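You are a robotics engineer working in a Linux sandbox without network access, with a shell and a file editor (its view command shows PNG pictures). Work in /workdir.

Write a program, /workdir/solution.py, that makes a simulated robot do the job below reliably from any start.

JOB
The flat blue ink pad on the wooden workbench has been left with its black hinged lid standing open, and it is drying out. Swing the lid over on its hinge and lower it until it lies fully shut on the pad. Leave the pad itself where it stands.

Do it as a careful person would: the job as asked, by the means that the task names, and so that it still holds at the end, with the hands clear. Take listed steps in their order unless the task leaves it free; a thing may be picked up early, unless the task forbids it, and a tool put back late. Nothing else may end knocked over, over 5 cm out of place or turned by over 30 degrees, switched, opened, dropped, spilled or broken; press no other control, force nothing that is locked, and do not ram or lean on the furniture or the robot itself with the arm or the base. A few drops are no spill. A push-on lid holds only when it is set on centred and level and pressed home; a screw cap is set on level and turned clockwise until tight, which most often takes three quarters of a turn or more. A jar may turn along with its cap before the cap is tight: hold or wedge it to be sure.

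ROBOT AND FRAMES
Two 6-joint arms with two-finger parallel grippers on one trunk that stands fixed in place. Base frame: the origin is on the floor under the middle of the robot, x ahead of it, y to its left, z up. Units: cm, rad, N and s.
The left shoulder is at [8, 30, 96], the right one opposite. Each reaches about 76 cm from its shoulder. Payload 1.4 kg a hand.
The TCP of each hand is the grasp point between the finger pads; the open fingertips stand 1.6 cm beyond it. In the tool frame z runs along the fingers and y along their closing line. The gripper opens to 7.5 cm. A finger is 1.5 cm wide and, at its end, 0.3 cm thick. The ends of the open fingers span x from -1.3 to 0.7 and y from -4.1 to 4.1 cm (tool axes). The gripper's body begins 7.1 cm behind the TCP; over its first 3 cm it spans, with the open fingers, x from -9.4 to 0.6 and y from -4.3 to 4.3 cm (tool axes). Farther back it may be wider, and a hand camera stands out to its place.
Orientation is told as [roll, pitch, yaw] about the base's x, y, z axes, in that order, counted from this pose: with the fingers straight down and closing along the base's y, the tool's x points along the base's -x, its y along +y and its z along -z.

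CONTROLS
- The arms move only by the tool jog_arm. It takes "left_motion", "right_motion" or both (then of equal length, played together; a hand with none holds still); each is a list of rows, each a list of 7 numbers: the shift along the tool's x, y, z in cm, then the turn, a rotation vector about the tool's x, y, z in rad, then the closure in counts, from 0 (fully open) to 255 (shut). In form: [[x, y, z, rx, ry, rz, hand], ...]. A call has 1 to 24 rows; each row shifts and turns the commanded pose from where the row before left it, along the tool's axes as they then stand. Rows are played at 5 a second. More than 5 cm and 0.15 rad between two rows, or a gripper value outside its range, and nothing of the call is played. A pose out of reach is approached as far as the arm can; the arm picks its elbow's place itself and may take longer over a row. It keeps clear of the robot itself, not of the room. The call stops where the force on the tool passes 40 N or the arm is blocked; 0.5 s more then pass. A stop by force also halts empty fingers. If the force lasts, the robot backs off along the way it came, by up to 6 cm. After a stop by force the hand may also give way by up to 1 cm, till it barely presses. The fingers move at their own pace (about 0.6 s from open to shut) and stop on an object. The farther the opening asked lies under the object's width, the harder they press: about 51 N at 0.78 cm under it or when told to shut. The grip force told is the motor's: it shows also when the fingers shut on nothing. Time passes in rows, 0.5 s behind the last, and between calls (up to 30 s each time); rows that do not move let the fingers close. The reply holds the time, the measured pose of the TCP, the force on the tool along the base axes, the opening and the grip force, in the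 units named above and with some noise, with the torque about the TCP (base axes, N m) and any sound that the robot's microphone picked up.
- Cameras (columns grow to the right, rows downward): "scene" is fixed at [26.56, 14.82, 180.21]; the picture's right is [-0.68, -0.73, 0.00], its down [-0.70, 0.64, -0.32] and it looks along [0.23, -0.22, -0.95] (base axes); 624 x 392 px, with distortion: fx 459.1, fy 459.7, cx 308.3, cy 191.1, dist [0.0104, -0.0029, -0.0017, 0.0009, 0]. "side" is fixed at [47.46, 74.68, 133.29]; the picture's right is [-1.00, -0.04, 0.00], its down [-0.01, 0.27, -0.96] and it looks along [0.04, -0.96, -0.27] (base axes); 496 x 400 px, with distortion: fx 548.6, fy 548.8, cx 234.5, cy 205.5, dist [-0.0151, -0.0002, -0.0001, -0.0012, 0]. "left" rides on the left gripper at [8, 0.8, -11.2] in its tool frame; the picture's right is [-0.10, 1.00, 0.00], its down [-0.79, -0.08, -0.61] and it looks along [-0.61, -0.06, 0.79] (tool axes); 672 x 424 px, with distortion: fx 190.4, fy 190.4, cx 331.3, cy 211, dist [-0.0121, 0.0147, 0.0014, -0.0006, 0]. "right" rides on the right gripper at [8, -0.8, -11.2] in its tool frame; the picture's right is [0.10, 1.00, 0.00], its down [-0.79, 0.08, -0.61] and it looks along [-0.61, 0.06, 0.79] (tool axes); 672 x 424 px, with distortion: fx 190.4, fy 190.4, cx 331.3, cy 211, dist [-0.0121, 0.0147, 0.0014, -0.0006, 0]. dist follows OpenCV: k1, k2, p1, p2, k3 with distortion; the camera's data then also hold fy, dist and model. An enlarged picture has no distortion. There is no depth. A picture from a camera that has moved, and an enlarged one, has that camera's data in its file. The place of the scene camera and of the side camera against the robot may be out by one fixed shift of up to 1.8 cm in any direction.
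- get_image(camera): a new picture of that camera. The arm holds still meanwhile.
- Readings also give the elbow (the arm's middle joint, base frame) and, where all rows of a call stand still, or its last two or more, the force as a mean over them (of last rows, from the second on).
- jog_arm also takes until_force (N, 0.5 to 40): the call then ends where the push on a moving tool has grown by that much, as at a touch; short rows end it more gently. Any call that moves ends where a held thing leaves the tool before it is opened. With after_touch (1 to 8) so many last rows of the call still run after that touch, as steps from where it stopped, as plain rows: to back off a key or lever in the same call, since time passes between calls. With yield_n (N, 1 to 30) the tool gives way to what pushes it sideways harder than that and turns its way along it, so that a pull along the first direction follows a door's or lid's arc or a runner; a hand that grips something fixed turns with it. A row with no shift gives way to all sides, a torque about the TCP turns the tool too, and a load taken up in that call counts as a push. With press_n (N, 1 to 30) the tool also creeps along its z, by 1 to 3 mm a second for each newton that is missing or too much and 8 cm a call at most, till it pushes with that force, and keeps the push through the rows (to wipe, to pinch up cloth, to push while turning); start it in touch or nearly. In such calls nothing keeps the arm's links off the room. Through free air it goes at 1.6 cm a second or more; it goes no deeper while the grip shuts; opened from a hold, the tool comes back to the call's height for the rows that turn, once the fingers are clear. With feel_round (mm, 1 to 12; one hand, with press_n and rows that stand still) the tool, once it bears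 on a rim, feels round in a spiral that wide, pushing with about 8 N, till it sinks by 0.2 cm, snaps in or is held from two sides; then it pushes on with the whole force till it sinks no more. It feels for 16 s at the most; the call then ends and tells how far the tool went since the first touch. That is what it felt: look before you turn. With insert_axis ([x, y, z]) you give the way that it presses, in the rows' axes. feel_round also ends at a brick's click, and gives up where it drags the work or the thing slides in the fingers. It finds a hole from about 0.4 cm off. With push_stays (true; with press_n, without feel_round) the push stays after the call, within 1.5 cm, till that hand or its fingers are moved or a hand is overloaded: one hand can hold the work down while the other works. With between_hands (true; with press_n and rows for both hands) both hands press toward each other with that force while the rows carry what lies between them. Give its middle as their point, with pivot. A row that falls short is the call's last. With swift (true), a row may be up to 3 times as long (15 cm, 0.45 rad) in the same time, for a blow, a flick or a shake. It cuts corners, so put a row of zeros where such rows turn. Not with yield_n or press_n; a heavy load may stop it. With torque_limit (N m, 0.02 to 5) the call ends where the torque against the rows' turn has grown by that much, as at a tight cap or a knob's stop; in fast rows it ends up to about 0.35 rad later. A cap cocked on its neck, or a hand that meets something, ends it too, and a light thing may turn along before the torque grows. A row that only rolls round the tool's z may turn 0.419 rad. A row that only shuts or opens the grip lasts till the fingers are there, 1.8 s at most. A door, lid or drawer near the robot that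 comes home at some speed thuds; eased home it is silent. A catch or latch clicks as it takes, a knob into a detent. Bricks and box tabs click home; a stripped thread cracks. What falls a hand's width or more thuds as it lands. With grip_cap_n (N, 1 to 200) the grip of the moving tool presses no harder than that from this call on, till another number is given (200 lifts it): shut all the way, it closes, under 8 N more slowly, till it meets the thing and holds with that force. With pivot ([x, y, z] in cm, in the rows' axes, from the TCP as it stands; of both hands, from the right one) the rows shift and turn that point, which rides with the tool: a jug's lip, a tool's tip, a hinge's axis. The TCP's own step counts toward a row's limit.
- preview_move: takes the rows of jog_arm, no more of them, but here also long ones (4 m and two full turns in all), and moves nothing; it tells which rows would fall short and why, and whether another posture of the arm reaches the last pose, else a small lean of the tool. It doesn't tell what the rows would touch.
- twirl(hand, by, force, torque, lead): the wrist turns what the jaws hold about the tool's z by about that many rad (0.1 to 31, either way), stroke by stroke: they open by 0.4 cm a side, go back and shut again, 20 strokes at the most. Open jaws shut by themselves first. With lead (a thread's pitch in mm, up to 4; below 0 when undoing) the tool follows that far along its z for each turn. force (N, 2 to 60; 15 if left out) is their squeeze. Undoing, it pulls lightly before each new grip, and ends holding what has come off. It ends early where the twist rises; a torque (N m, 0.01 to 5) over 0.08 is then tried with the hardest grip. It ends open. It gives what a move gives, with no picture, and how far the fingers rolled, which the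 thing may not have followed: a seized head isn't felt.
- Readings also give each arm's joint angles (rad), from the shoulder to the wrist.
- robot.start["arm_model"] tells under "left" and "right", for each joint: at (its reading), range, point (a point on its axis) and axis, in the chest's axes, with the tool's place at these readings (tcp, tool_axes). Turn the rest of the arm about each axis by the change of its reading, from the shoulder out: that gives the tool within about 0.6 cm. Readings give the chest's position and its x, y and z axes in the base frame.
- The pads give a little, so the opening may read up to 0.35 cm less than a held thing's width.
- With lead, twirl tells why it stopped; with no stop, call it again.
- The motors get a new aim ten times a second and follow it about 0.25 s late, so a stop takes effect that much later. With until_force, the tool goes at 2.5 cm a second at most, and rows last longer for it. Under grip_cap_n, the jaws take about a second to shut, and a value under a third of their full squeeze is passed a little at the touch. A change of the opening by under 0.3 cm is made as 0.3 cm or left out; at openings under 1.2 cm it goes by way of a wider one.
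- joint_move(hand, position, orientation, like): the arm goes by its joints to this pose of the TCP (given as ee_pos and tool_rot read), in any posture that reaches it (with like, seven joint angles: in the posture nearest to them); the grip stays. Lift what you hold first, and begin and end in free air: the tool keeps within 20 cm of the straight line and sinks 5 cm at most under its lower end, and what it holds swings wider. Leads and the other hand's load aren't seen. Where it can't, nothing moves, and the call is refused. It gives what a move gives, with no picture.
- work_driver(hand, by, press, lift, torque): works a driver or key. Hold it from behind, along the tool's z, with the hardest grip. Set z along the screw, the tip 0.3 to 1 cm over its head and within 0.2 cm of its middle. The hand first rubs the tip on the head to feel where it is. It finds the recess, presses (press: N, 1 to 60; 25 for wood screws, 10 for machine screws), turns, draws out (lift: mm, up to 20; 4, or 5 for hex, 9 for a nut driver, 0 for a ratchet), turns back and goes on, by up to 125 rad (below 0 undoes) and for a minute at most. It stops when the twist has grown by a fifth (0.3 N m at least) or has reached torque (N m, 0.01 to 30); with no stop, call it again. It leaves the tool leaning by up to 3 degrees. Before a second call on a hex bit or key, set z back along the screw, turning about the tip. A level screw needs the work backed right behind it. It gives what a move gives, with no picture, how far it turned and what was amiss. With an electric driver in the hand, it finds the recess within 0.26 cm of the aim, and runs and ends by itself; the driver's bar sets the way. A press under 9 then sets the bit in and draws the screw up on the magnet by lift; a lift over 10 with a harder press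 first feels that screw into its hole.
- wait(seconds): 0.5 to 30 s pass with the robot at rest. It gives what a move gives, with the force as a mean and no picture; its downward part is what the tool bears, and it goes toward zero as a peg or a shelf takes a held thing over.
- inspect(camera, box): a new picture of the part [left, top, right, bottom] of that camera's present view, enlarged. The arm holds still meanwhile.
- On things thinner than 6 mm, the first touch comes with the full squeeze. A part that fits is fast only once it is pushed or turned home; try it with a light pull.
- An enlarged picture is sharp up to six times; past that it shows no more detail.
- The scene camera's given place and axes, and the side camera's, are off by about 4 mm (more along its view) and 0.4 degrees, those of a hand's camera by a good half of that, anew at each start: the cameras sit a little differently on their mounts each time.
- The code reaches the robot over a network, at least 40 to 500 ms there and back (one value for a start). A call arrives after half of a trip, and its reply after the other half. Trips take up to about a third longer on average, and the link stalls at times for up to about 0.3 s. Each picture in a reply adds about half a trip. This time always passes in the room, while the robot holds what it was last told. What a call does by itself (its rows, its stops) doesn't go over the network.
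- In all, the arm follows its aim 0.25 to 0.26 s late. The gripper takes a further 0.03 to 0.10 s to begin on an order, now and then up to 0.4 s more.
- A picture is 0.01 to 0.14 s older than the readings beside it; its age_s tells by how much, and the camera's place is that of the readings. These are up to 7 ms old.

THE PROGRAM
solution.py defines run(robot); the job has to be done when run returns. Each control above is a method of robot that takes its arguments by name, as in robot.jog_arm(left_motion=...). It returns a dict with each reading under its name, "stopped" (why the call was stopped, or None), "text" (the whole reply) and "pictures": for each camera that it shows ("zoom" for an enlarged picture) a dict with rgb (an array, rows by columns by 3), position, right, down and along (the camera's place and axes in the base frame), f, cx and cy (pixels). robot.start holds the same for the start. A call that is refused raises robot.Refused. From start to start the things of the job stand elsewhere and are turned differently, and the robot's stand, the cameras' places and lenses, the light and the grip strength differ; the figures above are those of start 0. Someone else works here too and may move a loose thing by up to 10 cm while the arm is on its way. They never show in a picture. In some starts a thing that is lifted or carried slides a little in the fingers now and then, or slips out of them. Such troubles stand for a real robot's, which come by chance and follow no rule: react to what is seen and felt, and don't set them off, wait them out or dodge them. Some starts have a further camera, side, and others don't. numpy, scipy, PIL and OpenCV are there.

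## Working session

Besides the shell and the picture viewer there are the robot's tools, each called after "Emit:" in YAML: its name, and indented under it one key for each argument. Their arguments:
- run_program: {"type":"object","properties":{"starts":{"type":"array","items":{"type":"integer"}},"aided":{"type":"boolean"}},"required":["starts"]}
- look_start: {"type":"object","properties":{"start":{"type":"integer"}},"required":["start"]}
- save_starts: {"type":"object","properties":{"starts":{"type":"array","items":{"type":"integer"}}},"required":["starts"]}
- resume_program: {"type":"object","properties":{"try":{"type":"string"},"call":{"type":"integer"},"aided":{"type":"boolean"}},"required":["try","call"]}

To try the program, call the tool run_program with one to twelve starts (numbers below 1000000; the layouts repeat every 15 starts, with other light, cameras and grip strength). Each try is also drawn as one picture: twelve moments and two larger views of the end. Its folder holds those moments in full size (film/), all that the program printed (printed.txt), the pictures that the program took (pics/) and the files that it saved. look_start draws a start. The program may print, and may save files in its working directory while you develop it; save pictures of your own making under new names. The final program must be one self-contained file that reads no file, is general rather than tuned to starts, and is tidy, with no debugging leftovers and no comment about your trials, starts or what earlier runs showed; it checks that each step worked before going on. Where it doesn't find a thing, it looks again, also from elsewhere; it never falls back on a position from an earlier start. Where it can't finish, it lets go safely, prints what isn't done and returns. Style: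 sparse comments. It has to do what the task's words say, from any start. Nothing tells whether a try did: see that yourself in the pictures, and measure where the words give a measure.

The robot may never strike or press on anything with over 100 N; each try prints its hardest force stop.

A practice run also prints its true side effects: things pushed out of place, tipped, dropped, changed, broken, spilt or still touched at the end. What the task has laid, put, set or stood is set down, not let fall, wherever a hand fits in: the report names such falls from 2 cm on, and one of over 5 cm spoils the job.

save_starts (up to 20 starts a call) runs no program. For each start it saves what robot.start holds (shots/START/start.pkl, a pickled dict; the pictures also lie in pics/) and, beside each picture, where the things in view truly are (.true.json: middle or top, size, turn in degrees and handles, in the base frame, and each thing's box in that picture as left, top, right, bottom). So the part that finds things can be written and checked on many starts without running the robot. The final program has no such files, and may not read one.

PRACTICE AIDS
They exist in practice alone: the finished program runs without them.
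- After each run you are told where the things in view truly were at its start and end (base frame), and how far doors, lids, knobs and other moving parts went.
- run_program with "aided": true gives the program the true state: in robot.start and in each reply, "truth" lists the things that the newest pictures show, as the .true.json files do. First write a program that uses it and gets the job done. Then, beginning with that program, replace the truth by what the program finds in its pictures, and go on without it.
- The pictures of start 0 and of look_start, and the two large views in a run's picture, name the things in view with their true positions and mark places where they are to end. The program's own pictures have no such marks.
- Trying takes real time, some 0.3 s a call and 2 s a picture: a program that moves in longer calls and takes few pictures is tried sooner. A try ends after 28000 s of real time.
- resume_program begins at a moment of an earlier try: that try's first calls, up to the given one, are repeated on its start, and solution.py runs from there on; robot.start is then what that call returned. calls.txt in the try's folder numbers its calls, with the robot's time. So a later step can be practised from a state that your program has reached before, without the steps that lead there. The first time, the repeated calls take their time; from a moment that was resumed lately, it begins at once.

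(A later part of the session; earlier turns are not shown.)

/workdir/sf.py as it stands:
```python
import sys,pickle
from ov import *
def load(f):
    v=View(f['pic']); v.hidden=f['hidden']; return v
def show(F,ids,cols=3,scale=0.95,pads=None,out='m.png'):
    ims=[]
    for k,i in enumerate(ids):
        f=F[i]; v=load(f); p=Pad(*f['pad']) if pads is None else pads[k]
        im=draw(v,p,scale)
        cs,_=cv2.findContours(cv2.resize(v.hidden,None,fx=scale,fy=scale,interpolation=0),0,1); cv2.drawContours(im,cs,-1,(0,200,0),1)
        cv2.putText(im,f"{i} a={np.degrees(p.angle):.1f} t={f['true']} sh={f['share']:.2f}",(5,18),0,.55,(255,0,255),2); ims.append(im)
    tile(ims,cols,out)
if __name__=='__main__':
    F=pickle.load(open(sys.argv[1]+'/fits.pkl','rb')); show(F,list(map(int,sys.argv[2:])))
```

Emit:
run_program:
  starts: [6]
  aided: true

```text
start 6: the program ran to its end; ended at 232 s after 174 calls; force stops 0; side effects: none; picture: runs/014_start6/film.png
truly, at the start (base frame, cm): ink pad lid middle [63.0, -10.7, 94.4], turned to 92.2 degrees (shut 0.0, open 180.0); stock card middle [54.8, 21.0, 90.0], turned -90.0 degrees; boxed bulb middle [57.8, 37.0, 95.7], turned -77.0 degrees; boxed bulb middle [54.8, 48.0, 95.7], turned -90.0 degrees; stock card middle [53.8, 5.0, 90.0], turned -85.0 degrees; right dispatch bench drawer middle [64.5, -15.9, 77.8], slid to 0.0 (shut 0.0, open 41.5); ink pad middle [63.0, -6.4, 90.7], turned -180.0 degrees; rubber stamp middle [73.8, 25.3, 93.9], turned -90.0 degrees; boxed bulb middle [56.8, 60.0, 95.7], turned -78.0 degrees; desk fan speed dial middle [67.3, -52.0, 94.7], turned to 0.0 degrees (shut 0.0, open 120.0); sponge middle [76.8, -23.0, 91.6]; front open carton flap middle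 [75.3, 40.0, 107.8], turned to 135.0 degrees (shut 0.0, open 150.0); desk fan middle [74.3, -52.0, 109.9], turned -90.0 degrees
truly, at the end (base frame, cm): ink pad lid middle [63.0, -10.8, 94.4], turned to 93.5 degrees (shut 0.0, open 180.0); ink pad middle [63.0, -6.3, 90.7], turned 180.0 degrees; stock card middle [53.8, 5.0, 90.0], turned -85.0 degrees; stock card middle [54.8, 21.0, 90.0], turned -90.0 degrees; boxed bulb middle [57.8, 37.0, 95.7], turned -77.0 degrees; right dispatch bench drawer middle [64.5, -15.9, 77.8], slid to 0.0 (shut 0.0, open 41.5); boxed bulb middle [54.8, 48.0, 95.7], turned -90.0 degrees; sponge middle [76.8, -23.0, 91.6]; rubber stamp middle [73.8, 25.3, 93.9], turned -90.0 degrees; boxed bulb middle [56.8, 60.0, 95.7], turned -78.0 degrees; tumbler middle [93.8, -17.0, 94.6], turned 180.0 degrees; front open carton flap middle [75.3, 40.0, 107.8], turned to 135.0 degrees (shut 0.0, open 150.0); water bottle middle [100.8, -5.0, 100.6], turned -110.0 degrees; right open carton flap middle [87.8, 25.1, 108.2], turned to 118.0 degrees (shut 0.0, open 150.0); pen pot middle [100.8, 10.0, 94.9], turned 180.0 degrees; lid middle [100.8, -5.0, 111.0], turned -110.0 degrees
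truly, parts that move: ink pad lid turns from 0 (shut) to 180 (open) degrees: 92.2 at the start, 92.2 to 93.5 on the way, 93.5 at the end; right dispatch bench drawer slides from 0 (shut) to 415 (open) mm: 0 at the start, 0 to 0 on the way, 0 at the end; desk fan speed dial turns from 0 (shut) to 120 (open) degrees: 0 at the start, 0 to 0 on the way, 0 at the end; front open carton flap turns from 0 (shut) to 150 (open) degrees: 135 at the start, 135 to 135 on the way, 135 at the end; right open carton flap turns from 0 (shut) to 150 (open) degrees: 118 at the start, 118 to 118 on the way, 118 at the end
end
```

```bash
cd /workdir && grep -E 'PROBE|cal' runs/014_start6/log.txt; grep fit runs/014_start6/log.txt | cut -c1-85 | tail -11
```

```text
cal 7.5 [ 0.09 -0.19 -0.1 ]
PROBE 26 rel 0.98 (0.69 1.97) (0.51 1.69) (0.37 1.48) (0.18 1.24) (-0.00 0.99) (-0.18 0.72) (-0.35 0.46) ([63.0, -6.4, 90.7], -180.0)
PROBE 26 rel 0.60 (1.04 2.08) (0.90 1.91) (0.71 1.67) (0.52 1.38) (0.33 1.15) (0.20 0.91) (0.01 0.67) ([63.0, -6.4, 90.7], -180.0)
PROBE 26 rel 0.22 (1.17 1.89) (1.02 1.57) (0.82 1.30) (0.65 1.03) (0.50 0.82) (0.32 0.54) (0.15 0.28) ([63.0, -6.4, 90.7], -180.0)
PROBE 26 rel -0.10 (1.35 1.83) (1.15 1.62) (1.01 1.39) (0.93 1.25) (0.96 1.24) (0.82 1.21) (0.62 0.93) ([63.0, -6.4, 90.7], 180.0)
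PROBE 26 rel -1.22 (1.72 1.24) (1.67 1.16) (1.73 1.27) (1.56 1.17) (1.53 1.14) (1.50 1.12) (1.56 1.10) ([63.0, -6.4, 90.7], 180.0)
PROBE 20 rel 0.58 (1.16 2.23) (0.81 1.63) (0.72 1.44) (0.53 1.17) (0.35 0.90) (0.15 0.61) (-0.04 0.36) ([63.0, -6.4, 90.7], 180.0)
PROBE 20 rel -0.09 (1.34 1.83) (1.13 1.53) (0.97 1.31) (0.79 1.03) (0.61 0.77) (0.42 0.50) (0.50 0.56) ([63.0, -6.3, 90.7], 180.0)
PROBE 20 rel -1.12 (1.81 1.47) (1.61 1.15) (1.61 1.14) (1.56 1.13) (1.54 1.11) (1.54 1.09) (1.49 1.06) ([63.0, -6.3, 90.7], 180.0)
PROBE 5 rel -0.06 (1.47 2.05) (1.19 1.65) (1.06 1.46) (0.84 1.14) (0.77 1.00) (0.82 0.99) (0.79 0.99) ([63.0, -6.3, 90.7], 180.0)
PROBE 5 rel -1.14 (2.02 1.75) (1.85 1.51) (1.66 1.23) (1.48 1.03) (1.53 1.02) (1.51 1.00) (1.46 0.96) ([63.0, -6.3, 90.7], 180.0)
fit2 [62.69 -9.13 91.93] rot [ 1.2 -1.8 -0.1] ang 92.3 true 92.2 sh 0.77 tip [-2.23  
fit3 [62.71 -9.5  91.79] rot [ 1.1 -1.8 -0.5] ang 92.4 true 92.2 sh 0.75 tip [0.69 5.
fit4 [62.68 -9.3  91.8 ] rot [ 1.1 -1.9 -0.3] ang 92.4 true 92.2 sh 0.74 tip [1.04 5.
fit5 [62.66 -9.32 91.78] rot [ 1.1 -2.  -0.3] ang 92.4 true 92.2 sh 0.74 tip [1.17 5.
fit6 [62.69 -9.38 91.74] rot [ 1.  -2.  -0.4] ang 92.4 true 92.2 sh 0.74 tip [1.35 5.
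fit7 [62.71 -9.48 91.83] rot [ 1.1 -2.  -0.5] ang 92.7 true 92.4 sh 0.70 tip [1.72 5.
fit8 [62.58 -9.24 91.76] rot [ 1.1 -1.8 -0.3] ang 92.8 true 92.6 sh 0.75 tip [1.16 5.
fit9 [62.59 -9.3  91.8 ] rot [ 1.1 -1.8 -0.3] ang 92.8 true 92.6 sh 0.75 tip [1.34 5.
fit10 [62.68 -9.45 91.79] rot [ 1.1 -2.  -0.6] ang 93.3 true 93.0 sh 0.74 tip [1.81 5
fit11 [62.58 -9.36 91.78] rot [ 1.1 -1.8 -0.5] ang 93.4 true 93.2 sh 0.75 tip [1.47 5
fit12 [62.61 -9.5  91.83] rot [ 1.1 -1.9 -0.6] ang 93.5 true 93.3 sh 0.74 tip [2.02 5
```

```bash
cd /workdir && python3 sf.py runs/011_start6 8 9 10 && cp m.png m0.png && python3 sf.py runs/011_start9 7 8 9 && python3 -c "
import cv2,numpy as np
cv2.imwrite('m.png',np.vstack([cv2.imread('m0.png'),cv2.imread('m.png')]))"
```

```text
(no output)
```

View /workdir/m.png

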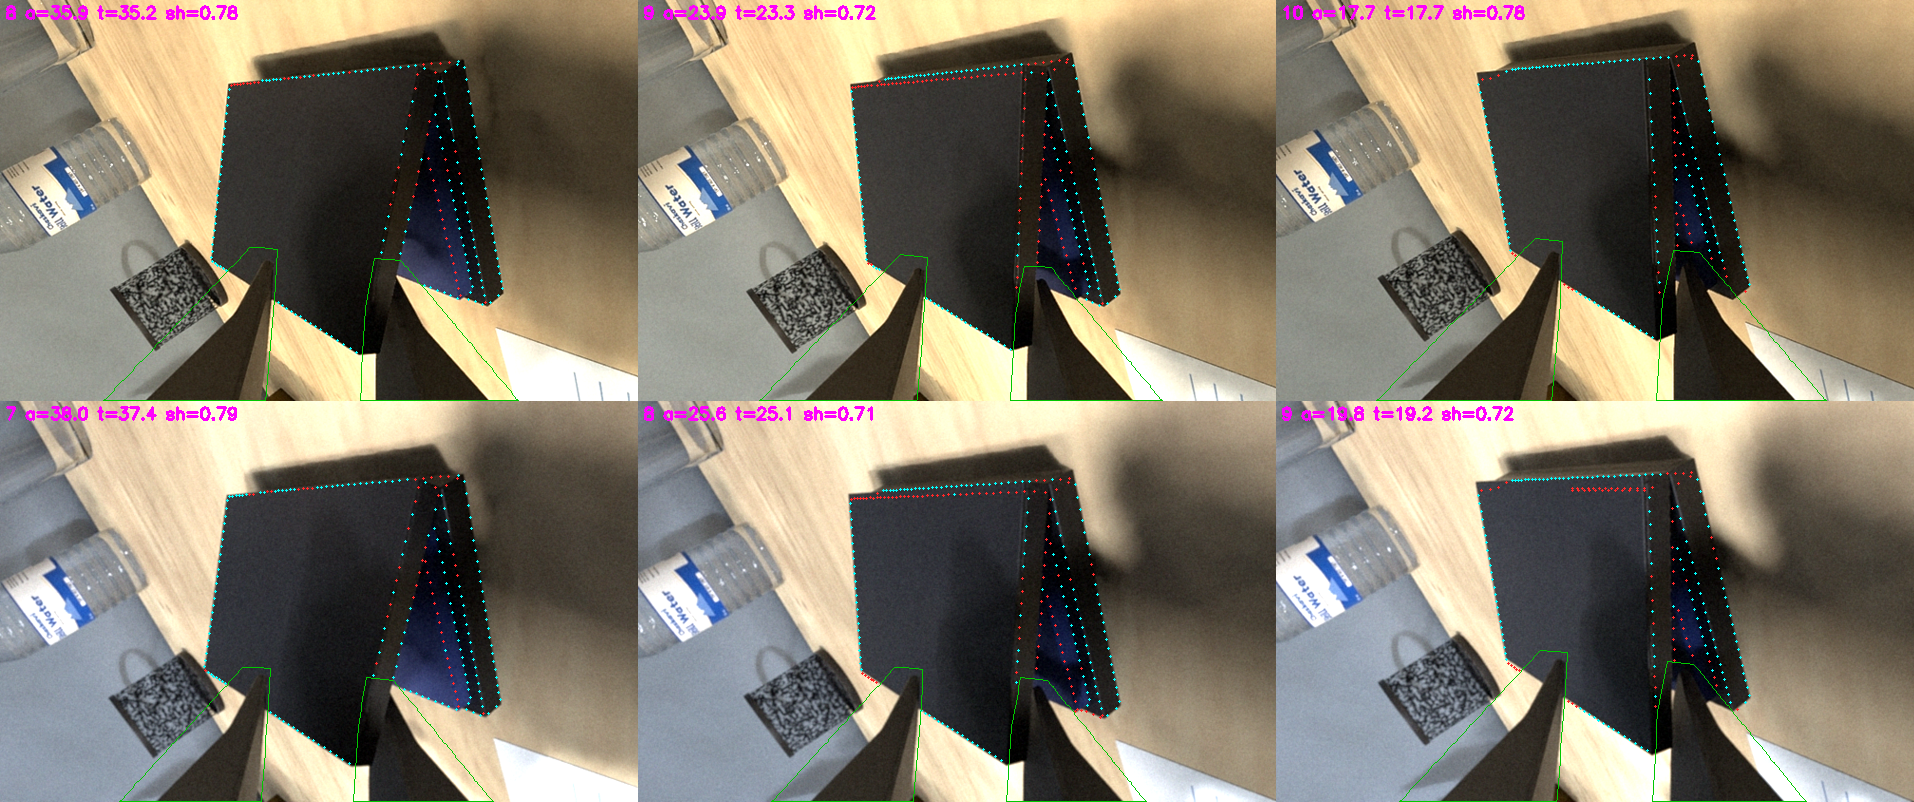

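```bash
cd /workdir && python3 sf.py runs/011_start9 0 10 11 && cp m.png m0.png && python3 sf.py runs/011_start10 1 2 3 && python3 -c "
import cv2,numpy as np
cv2.imwrite('m.png',np.vstack([cv2.imread('m0.png')[:,:1776],cv2.imread('m.png')[:,:1776]]))"; grep fit runs/011_start10/log.txt | cut -c1-110 | head -8
```

```text
fit0 [ 62.77 -14.84  89.75] rot [-0.2  0.3  0.3] ang 92.1 true 92.2 sh 0.92 tip  2.8s
fit1 [ 62.26 -16.31  88.62] rot [-2.6 -1.9 -3. ] ang 93.5 true 92.2 sh 0.77 tip [-5.35  3.22 12.25] 1.0s
fit2 [ 63.17 -16.06  88.44] rot [-0.9 -2.  -1. ] ang 92.4 true 92.2 sh 0.67 tip [-3.87  1.35  5.91] 0.7s
fit3 [ 63.11 -16.11  88.6 ] rot [-1.  -1.6 -2.8] ang 93.4 true 92.2 sh 0.52 tip [-1.56  0.61  4.81] 0.6s
fit4 [ 63.69 -15.57  88.05] rot [0.5 2.5 2.5] ang 91.3 true 92.2 sh 0.74 tip [-2.4   0.87  4.82] 1.2s
fit5 [ 63.19 -15.78  88.08] rot [-0.1  5.1 -1.1] ang 92.4 true 92.2 sh 0.75 tip [-0.7   1.07  5.85] 0.6s
fit6 [ 63.14 -15.85  88.51] rot [-0.2  5.3 -1.3] ang 92.4 true 92.2 sh 0.75 tip [1.92 1.26 5.  ] 0.6s
fit7 [ 63.07 -15.86  88.57] rot [-0.3  5.2 -1.3] ang 92.5 true 92.2 sh 0.76 tip [2.2  1.14 5.67] 0.6s
```

View /workdir/m.png

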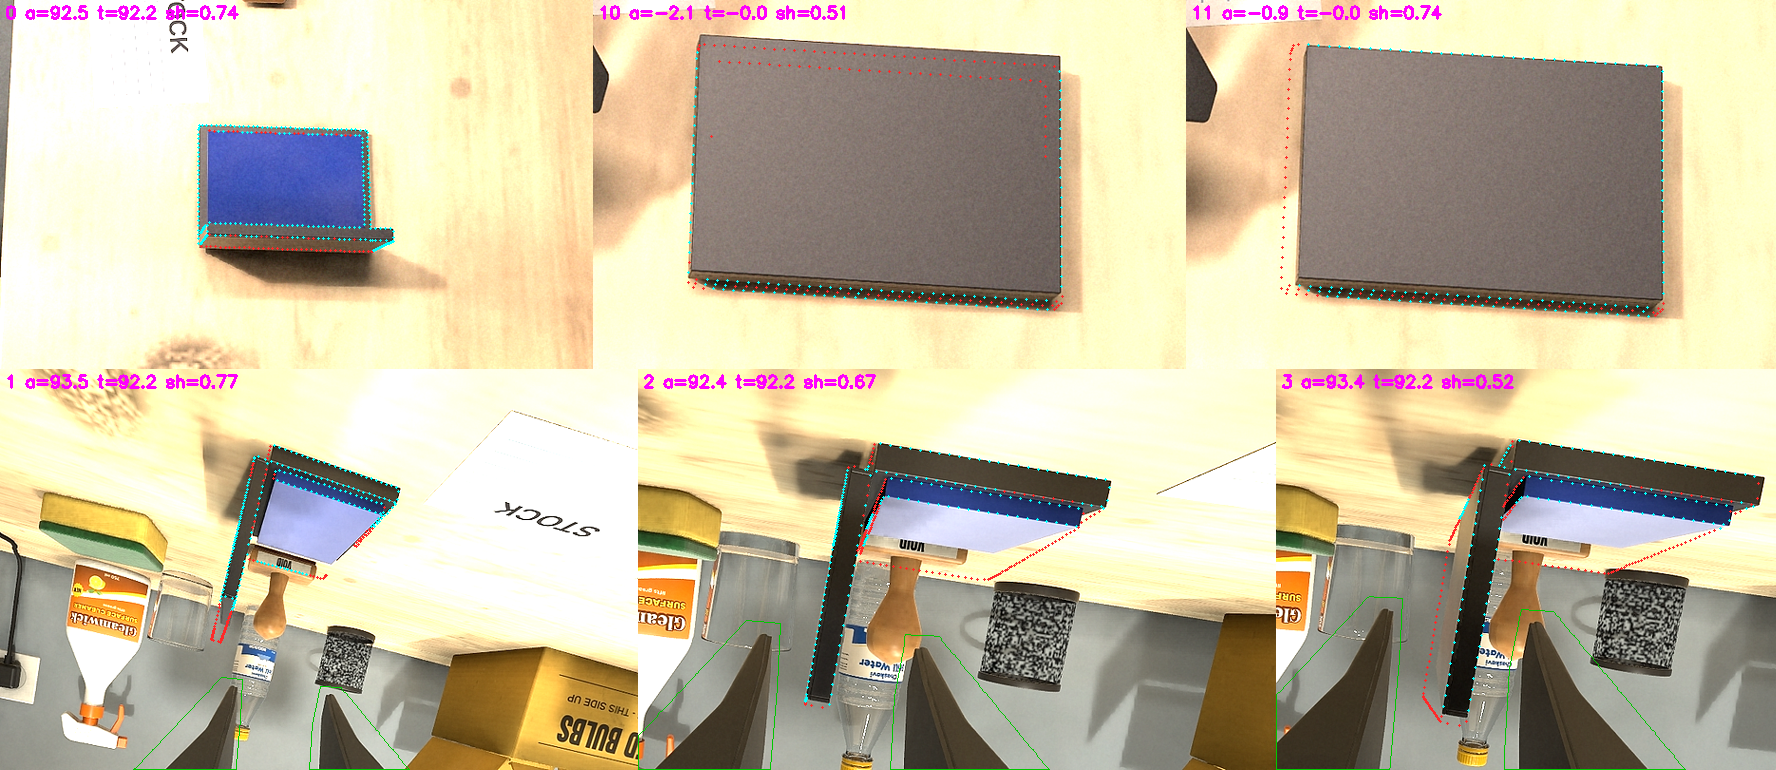

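```bash
cd /workdir && cat build.sh && cat head.py && cat vis.py
```

```text
#!/bin/bash
# usage: build.sh [dev [extra python]]
cd /workdir
{ cat head.py; echo; cat vis.py; echo; echo; cat act.py; if [ "$1" = dev ]; then cat dev.py; echo "VERBOSE=False"; echo -e "$2"; fi; } > solution.py
python3 -c "import ast;ast.parse(open('solution.py').read())"
"""Shuts the ink pad: the fingers straddle the lid, swing it over and let it down on the lower one."""
import cv2
import numpy as np
from scipy import ndimage
from scipy.optimize import least_squares
from scipy.spatial.transform import Rotation

# Pad frame: origin in the middle of the hinge, x along it, y toward the pad's front, z up.
HALF, WIDTH = 5.5, 7.2
BASE = np.array([[-HALF, 0, -0.8], [HALF, WIDTH, 0]])
FELT = np.array([[-5.05, 0.5, 0], [5.05, 6.7, 0.55]])
LID = np.array([[-HALF, 0, 0], [HALF, WIDTH, 0.7]])
UP = np.array([0.0, 0.0, 1.0])

# What a pixel shows; each black face has a label of its own, from BLACK upward.
HIDDEN, BLUE, BENCH, BLUE_SIDE, BLACK = range(5)


def turn(vector):
    return Rotation.from_rotvec(vector).as_matrix()


def turn_between(a, b):
    return Rotation.from_matrix(b @ a.T).as_rotvec()


def edge_samples(box, spacing=0.3):
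    points, directions = [], []
    for k in range(3):
        i, j = (k + 1) % 3, (k + 2) % 3
        n = max(2, int((box[1, k] - box[0, k]) / spacing))
        for a in box[:, i]:
            for b in box[:, j]:
                p = np.zeros((n, 3))
                p[:, i], p[:, j] = a, b
                p[:, k] = box[0, k] + (np.arange(n) + 0.5) / n * (box[1, k] - box[0, k])
                points.append(p)
                directions.append(np.tile(np.eye(3)[k], (n, 1)))
    return np.vstack(points), np.vstack(directions)


class Pad:
    SAMPLES = [edge_samples(box) for box in (BASE, FELT, LID)]

    def __init__(self, origin, axes, angle):
        self.origin, self.axes, self.angle = np.array(origin, float), axes, angle
        self.box_axes = axes, axes, axes @ turn([angle, 0, 0])

    def moved(self, d):
        return Pad(self.origin + d[:3], turn(d[3:6]) @ self.axes, self.angle + d[6])

    def opened(self, angle):
        return Pad(self.origin, self.axes, angle)

    def levelled(self):
        return Pad(self.origin, turn(UP * np.arctan2(self.axes[1, 0], self.axes[0, 0])), self.angle)

    def world(self, local):
        return self.origin + np.asarray(local, float) @ self.axes.T

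    def local(self, point):
        return (point - self.origin) @ self.axes

    def edges(self, slide=0.0):
        return self.origin + np.vstack([(points + slide * directions) @ axes.T
                                        for (points, directions), axes in zip(self.SAMPLES, self.box_axes)])


class View:
    def __init__(self, picture):
        self.rgb = picture["rgb"].astype(np.float32)
        self.position = np.array(picture["position"], float)
        u, _, vt = np.linalg.svd([picture["right"], picture["down"], picture["along"]])
        self.axes = u @ vt
        self.f = picture["f"]
        self.centre = np.array([picture["cx"], picture["cy"]])
        self.size = np.array(self.rgb.shape[1::-1])
        self.hidden = np.zeros(self.rgb.shape[:2], np.uint8)
        r, g, b = cv2.GaussianBlur(self.rgb, (0, 0), 1.0).transpose(2, 0, 1)
        self.light = np.log((r + g) / 2 + 12)
        self.blue_light = np.log(b + 12)
        self.blueness = np.log((b + 12) / (np.maximum(r, g) + 12))

    def project(self, points):
        d = (points - self.position) @ self.axes.T
        return self.centre + self.f * d[..., :2] / np.maximum(d[..., 2:], 0.5)

    def rays(self, pixels):
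        flat = (pixels - self.centre) / self.f
        return np.concatenate([flat, np.ones_like(flat[..., :1])], -1) @ self.axes

    def sample(self, image, pixels, order=1):
        return ndimage.map_coordinates(image, [pixels[..., 1], pixels[..., 0]], order=order, mode="nearest")

    def labels(self, pad, pixels):
        rays = self.rays(pixels)
        label, nearest = np.full(len(pixels), BENCH), np.full(len(pixels), np.inf)
        faces = BLACK + np.arange(3), np.array([BLUE_SIDE, BLUE_SIDE, BLUE]), BLACK + np.arange(3, 6)
        for box, axes, face in zip((BASE, FELT, LID), pad.box_axes, faces):
            t = (box[:, None] - (self.position - pad.origin) @ axes) / (rays @ axes + 1e-12)
            enter, leave = t.min(0).max(1), t.max(0).min(1)
            hit = (enter < leave) & (enter > 0) & (enter < nearest)
            label[hit], nearest[hit] = face[t.min(0).argmax(1)][hit], enter[hit]
        outside = ((pixels < 2) | (pixels > self.size - 3)).any(1)
        label[outside | (self.sample(self.hidden, pixels, 0) > 0)] = HIDDEN
        return label


def match_edges(view, pad, reach):
    """Finds, across each visible edge of the model, where the picture has such an edge."""
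    pixels = view.project(pad.edges())
    tangents = view.project(pad.edges(0.05)) - pixels
    lengths = np.linalg.norm(tangents, axis=1) + 1e-9
    tangents /= lengths[:, None]
    normals = tangents[:, ::-1] * [1, -1]
    a, a_far, b, b_far = (view.labels(pad, pixels + k * normals) for k in (0.05, 2.0, -0.05, -2.0))
    normals[a > b] *= -1
    ahead, behind = np.minimum(a, b), np.maximum(a, b)
    crease = ahead >= BLACK
    wide = (np.minimum(a, BLACK) == np.minimum(a_far, BLACK)) & (np.minimum(b, BLACK) == np.minimum(b_far, BLACK))
    usable = (a != b) & (ahead != HIDDEN) & np.where(crease, (a == a_far) & (b == b_far) & (reach < 6), wide)
    index = np.flatnonzero(usable)
    pixels, tangents, normals, ahead, behind, crease = (
        v[index] for v in (pixels, tangents, normals, ahead, behind, crease))

    steps = np.arange(-reach - 6, reach + 6.01, 0.5)
    lines = pixels[:, None] + steps[:, None] * normals[:, None]
    profiles = np.zeros(lines.shape[:2])
    for image, these in ((view.light, (ahead == BENCH) | crease),
                         (view.blueness, (ahead == BLUE) & (behind == BENCH)),
                         (view.blue_light, np.isin(ahead, (BLUE, BLUE_SIDE)) & (behind != BENCH))):
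        for k in (-2.5, 0, 2.5):
            profiles[these] += view.sample(image, lines[these] + k * tangents[these, None]) / 3

    # Sharp steps count; the soft rims of shadows cancel out.
    sharp, soft = (2 * ndimage.gaussian_filter1d(profiles, s, order=1, mode="nearest") for s in (1.5, 6))
    slope = np.where(crease[:, None], np.abs(sharp), np.maximum(sharp, -0.3 * sharp)) - np.abs(soft)
    slope, steps = slope[:, 12:-12], steps[12:-12]
    best = np.clip((slope * np.exp(-0.5 * (steps / (0.7 * reach)) ** 2)).argmax(1), 1, len(steps) - 2)
    left, peak, right = (slope[np.arange(len(best)), best + k] for k in (-1, 0, 1))
    offset = steps[best] + 0.25 * np.clip((right - left) / np.maximum(2 * peak - left - right, 1e-6), -2, 2)
    lengths = np.minimum(lengths[index] / np.percentile(lengths, 60), 1) * np.where(crease, 0.5, 1)
    return index, pixels + offset[:, None] * normals, normals, np.clip(peak / 0.04, 0, 1), lengths, crease


def fit(view, guess, prior, spread, reaches):
    """Fits pose and lid angle to the edges; gives the pad, the share of its outline found, and a score."""
    d = np.r_[guess.origin - prior.origin, turn_between(prior.axes, guess.axes), guess.angle - prior.angle]
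    for reach in reaches:
        index, targets, normals, clarity, lengths, crease = match_edges(view, prior.moved(d), reach)
        if np.sum(~crease) < 20:
            return guess, 0.0, -np.inf

        def misses(x):
            return ((view.project(prior.moved(x).edges()[index]) - targets) * normals).sum(1)

        def cost(x):
            e = misses(x) / max(0.8, reach / 5)
            return np.r_[np.sign(e) * np.sqrt(clarity * lengths * np.log1p(e * e)), 2 * x / spread]

        d = least_squares(cost, d, x_scale=spread, max_nfev=8).x
    found = lengths * np.clip(2 * clarity, 0, 1) * np.exp(-0.5 * (misses(d) / 1.3) ** 2)
    outline = lengths[~crease].sum()
    return prior.moved(d), found[~crease].sum() / outline, found.sum() - 0.5 * outline - 0.5 * np.sum((d / spread) ** 2)


def best_fit(view, guesses, spread, tries):
    """Fits from each guess, then from small changes to the best one so far."""
    fits = [(*fit(view, guess, guess, spread, reaches), guess)
            for guess in guesses for reaches in ((16, 10, 7, 5, 3, 3), (7, 5, 3, 3))]
    best = max(fits, key=lambda f: f[2])
    rng = np.random.default_rng(0)
    jitter = np.minimum(spread, [0.3, 0.2, 0.2, 0.02, 0.03, 0.03, 0.05])
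    for k in range(tries):
        guess = best[3 * (k % 2)].moved(jitter * rng.normal(size=7))
        best = max(best, (*fit(view, guess, best[3], spread, (10, 7, 5, 3, 3)), best[3]), key=lambda f: f[2])
    return best[:2]


def blue_patches(view):
    mask = cv2.morphologyEx((view.blueness > 0.27).astype(np.uint8), cv2.MORPH_OPEN, np.ones((3, 3), np.uint8))
    _, labels, stats, _ = cv2.connectedComponentsWithStats(mask)
    order = 1 + np.argsort(-stats[1:, cv2.CC_STAT_AREA])
    return [np.argwhere(labels == k)[:, ::-1].astype(float) for k in order[:4] if stats[k, cv2.CC_STAT_AREA] > 120]


def shift_onto(view, pad, patch):
    """Shifts the model until its felt has the place and size of a blue patch."""
    for _ in range(3):
        outline = view.project(pad.edges())
        low, high = np.maximum(outline.min(0), 0), np.minimum(outline.max(0), view.size)
        if (high - low < 4).any():
            break
        grid = np.mgrid[low[0]:high[0]:2, low[1]:high[1]:2].reshape(2, -1).T
        felt = grid[np.isin(view.labels(pad, grid), (BLUE, BLUE_SIDE))]
        if len(felt) < 10:
            break
        depth = (pad.world(FELT.mean(0)) - view.position) @ view.axes[2]
        ratio = np.clip(np.sqrt(felt.var(0).sum() / patch.var(0).sum()), 0.8, 1.25)
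        shift = depth * (ratio * view.rays(patch.mean(0)) - view.rays(felt.mean(0)))
        pad = Pad(pad.origin + shift, pad.axes, pad.angle)
    return pad
```

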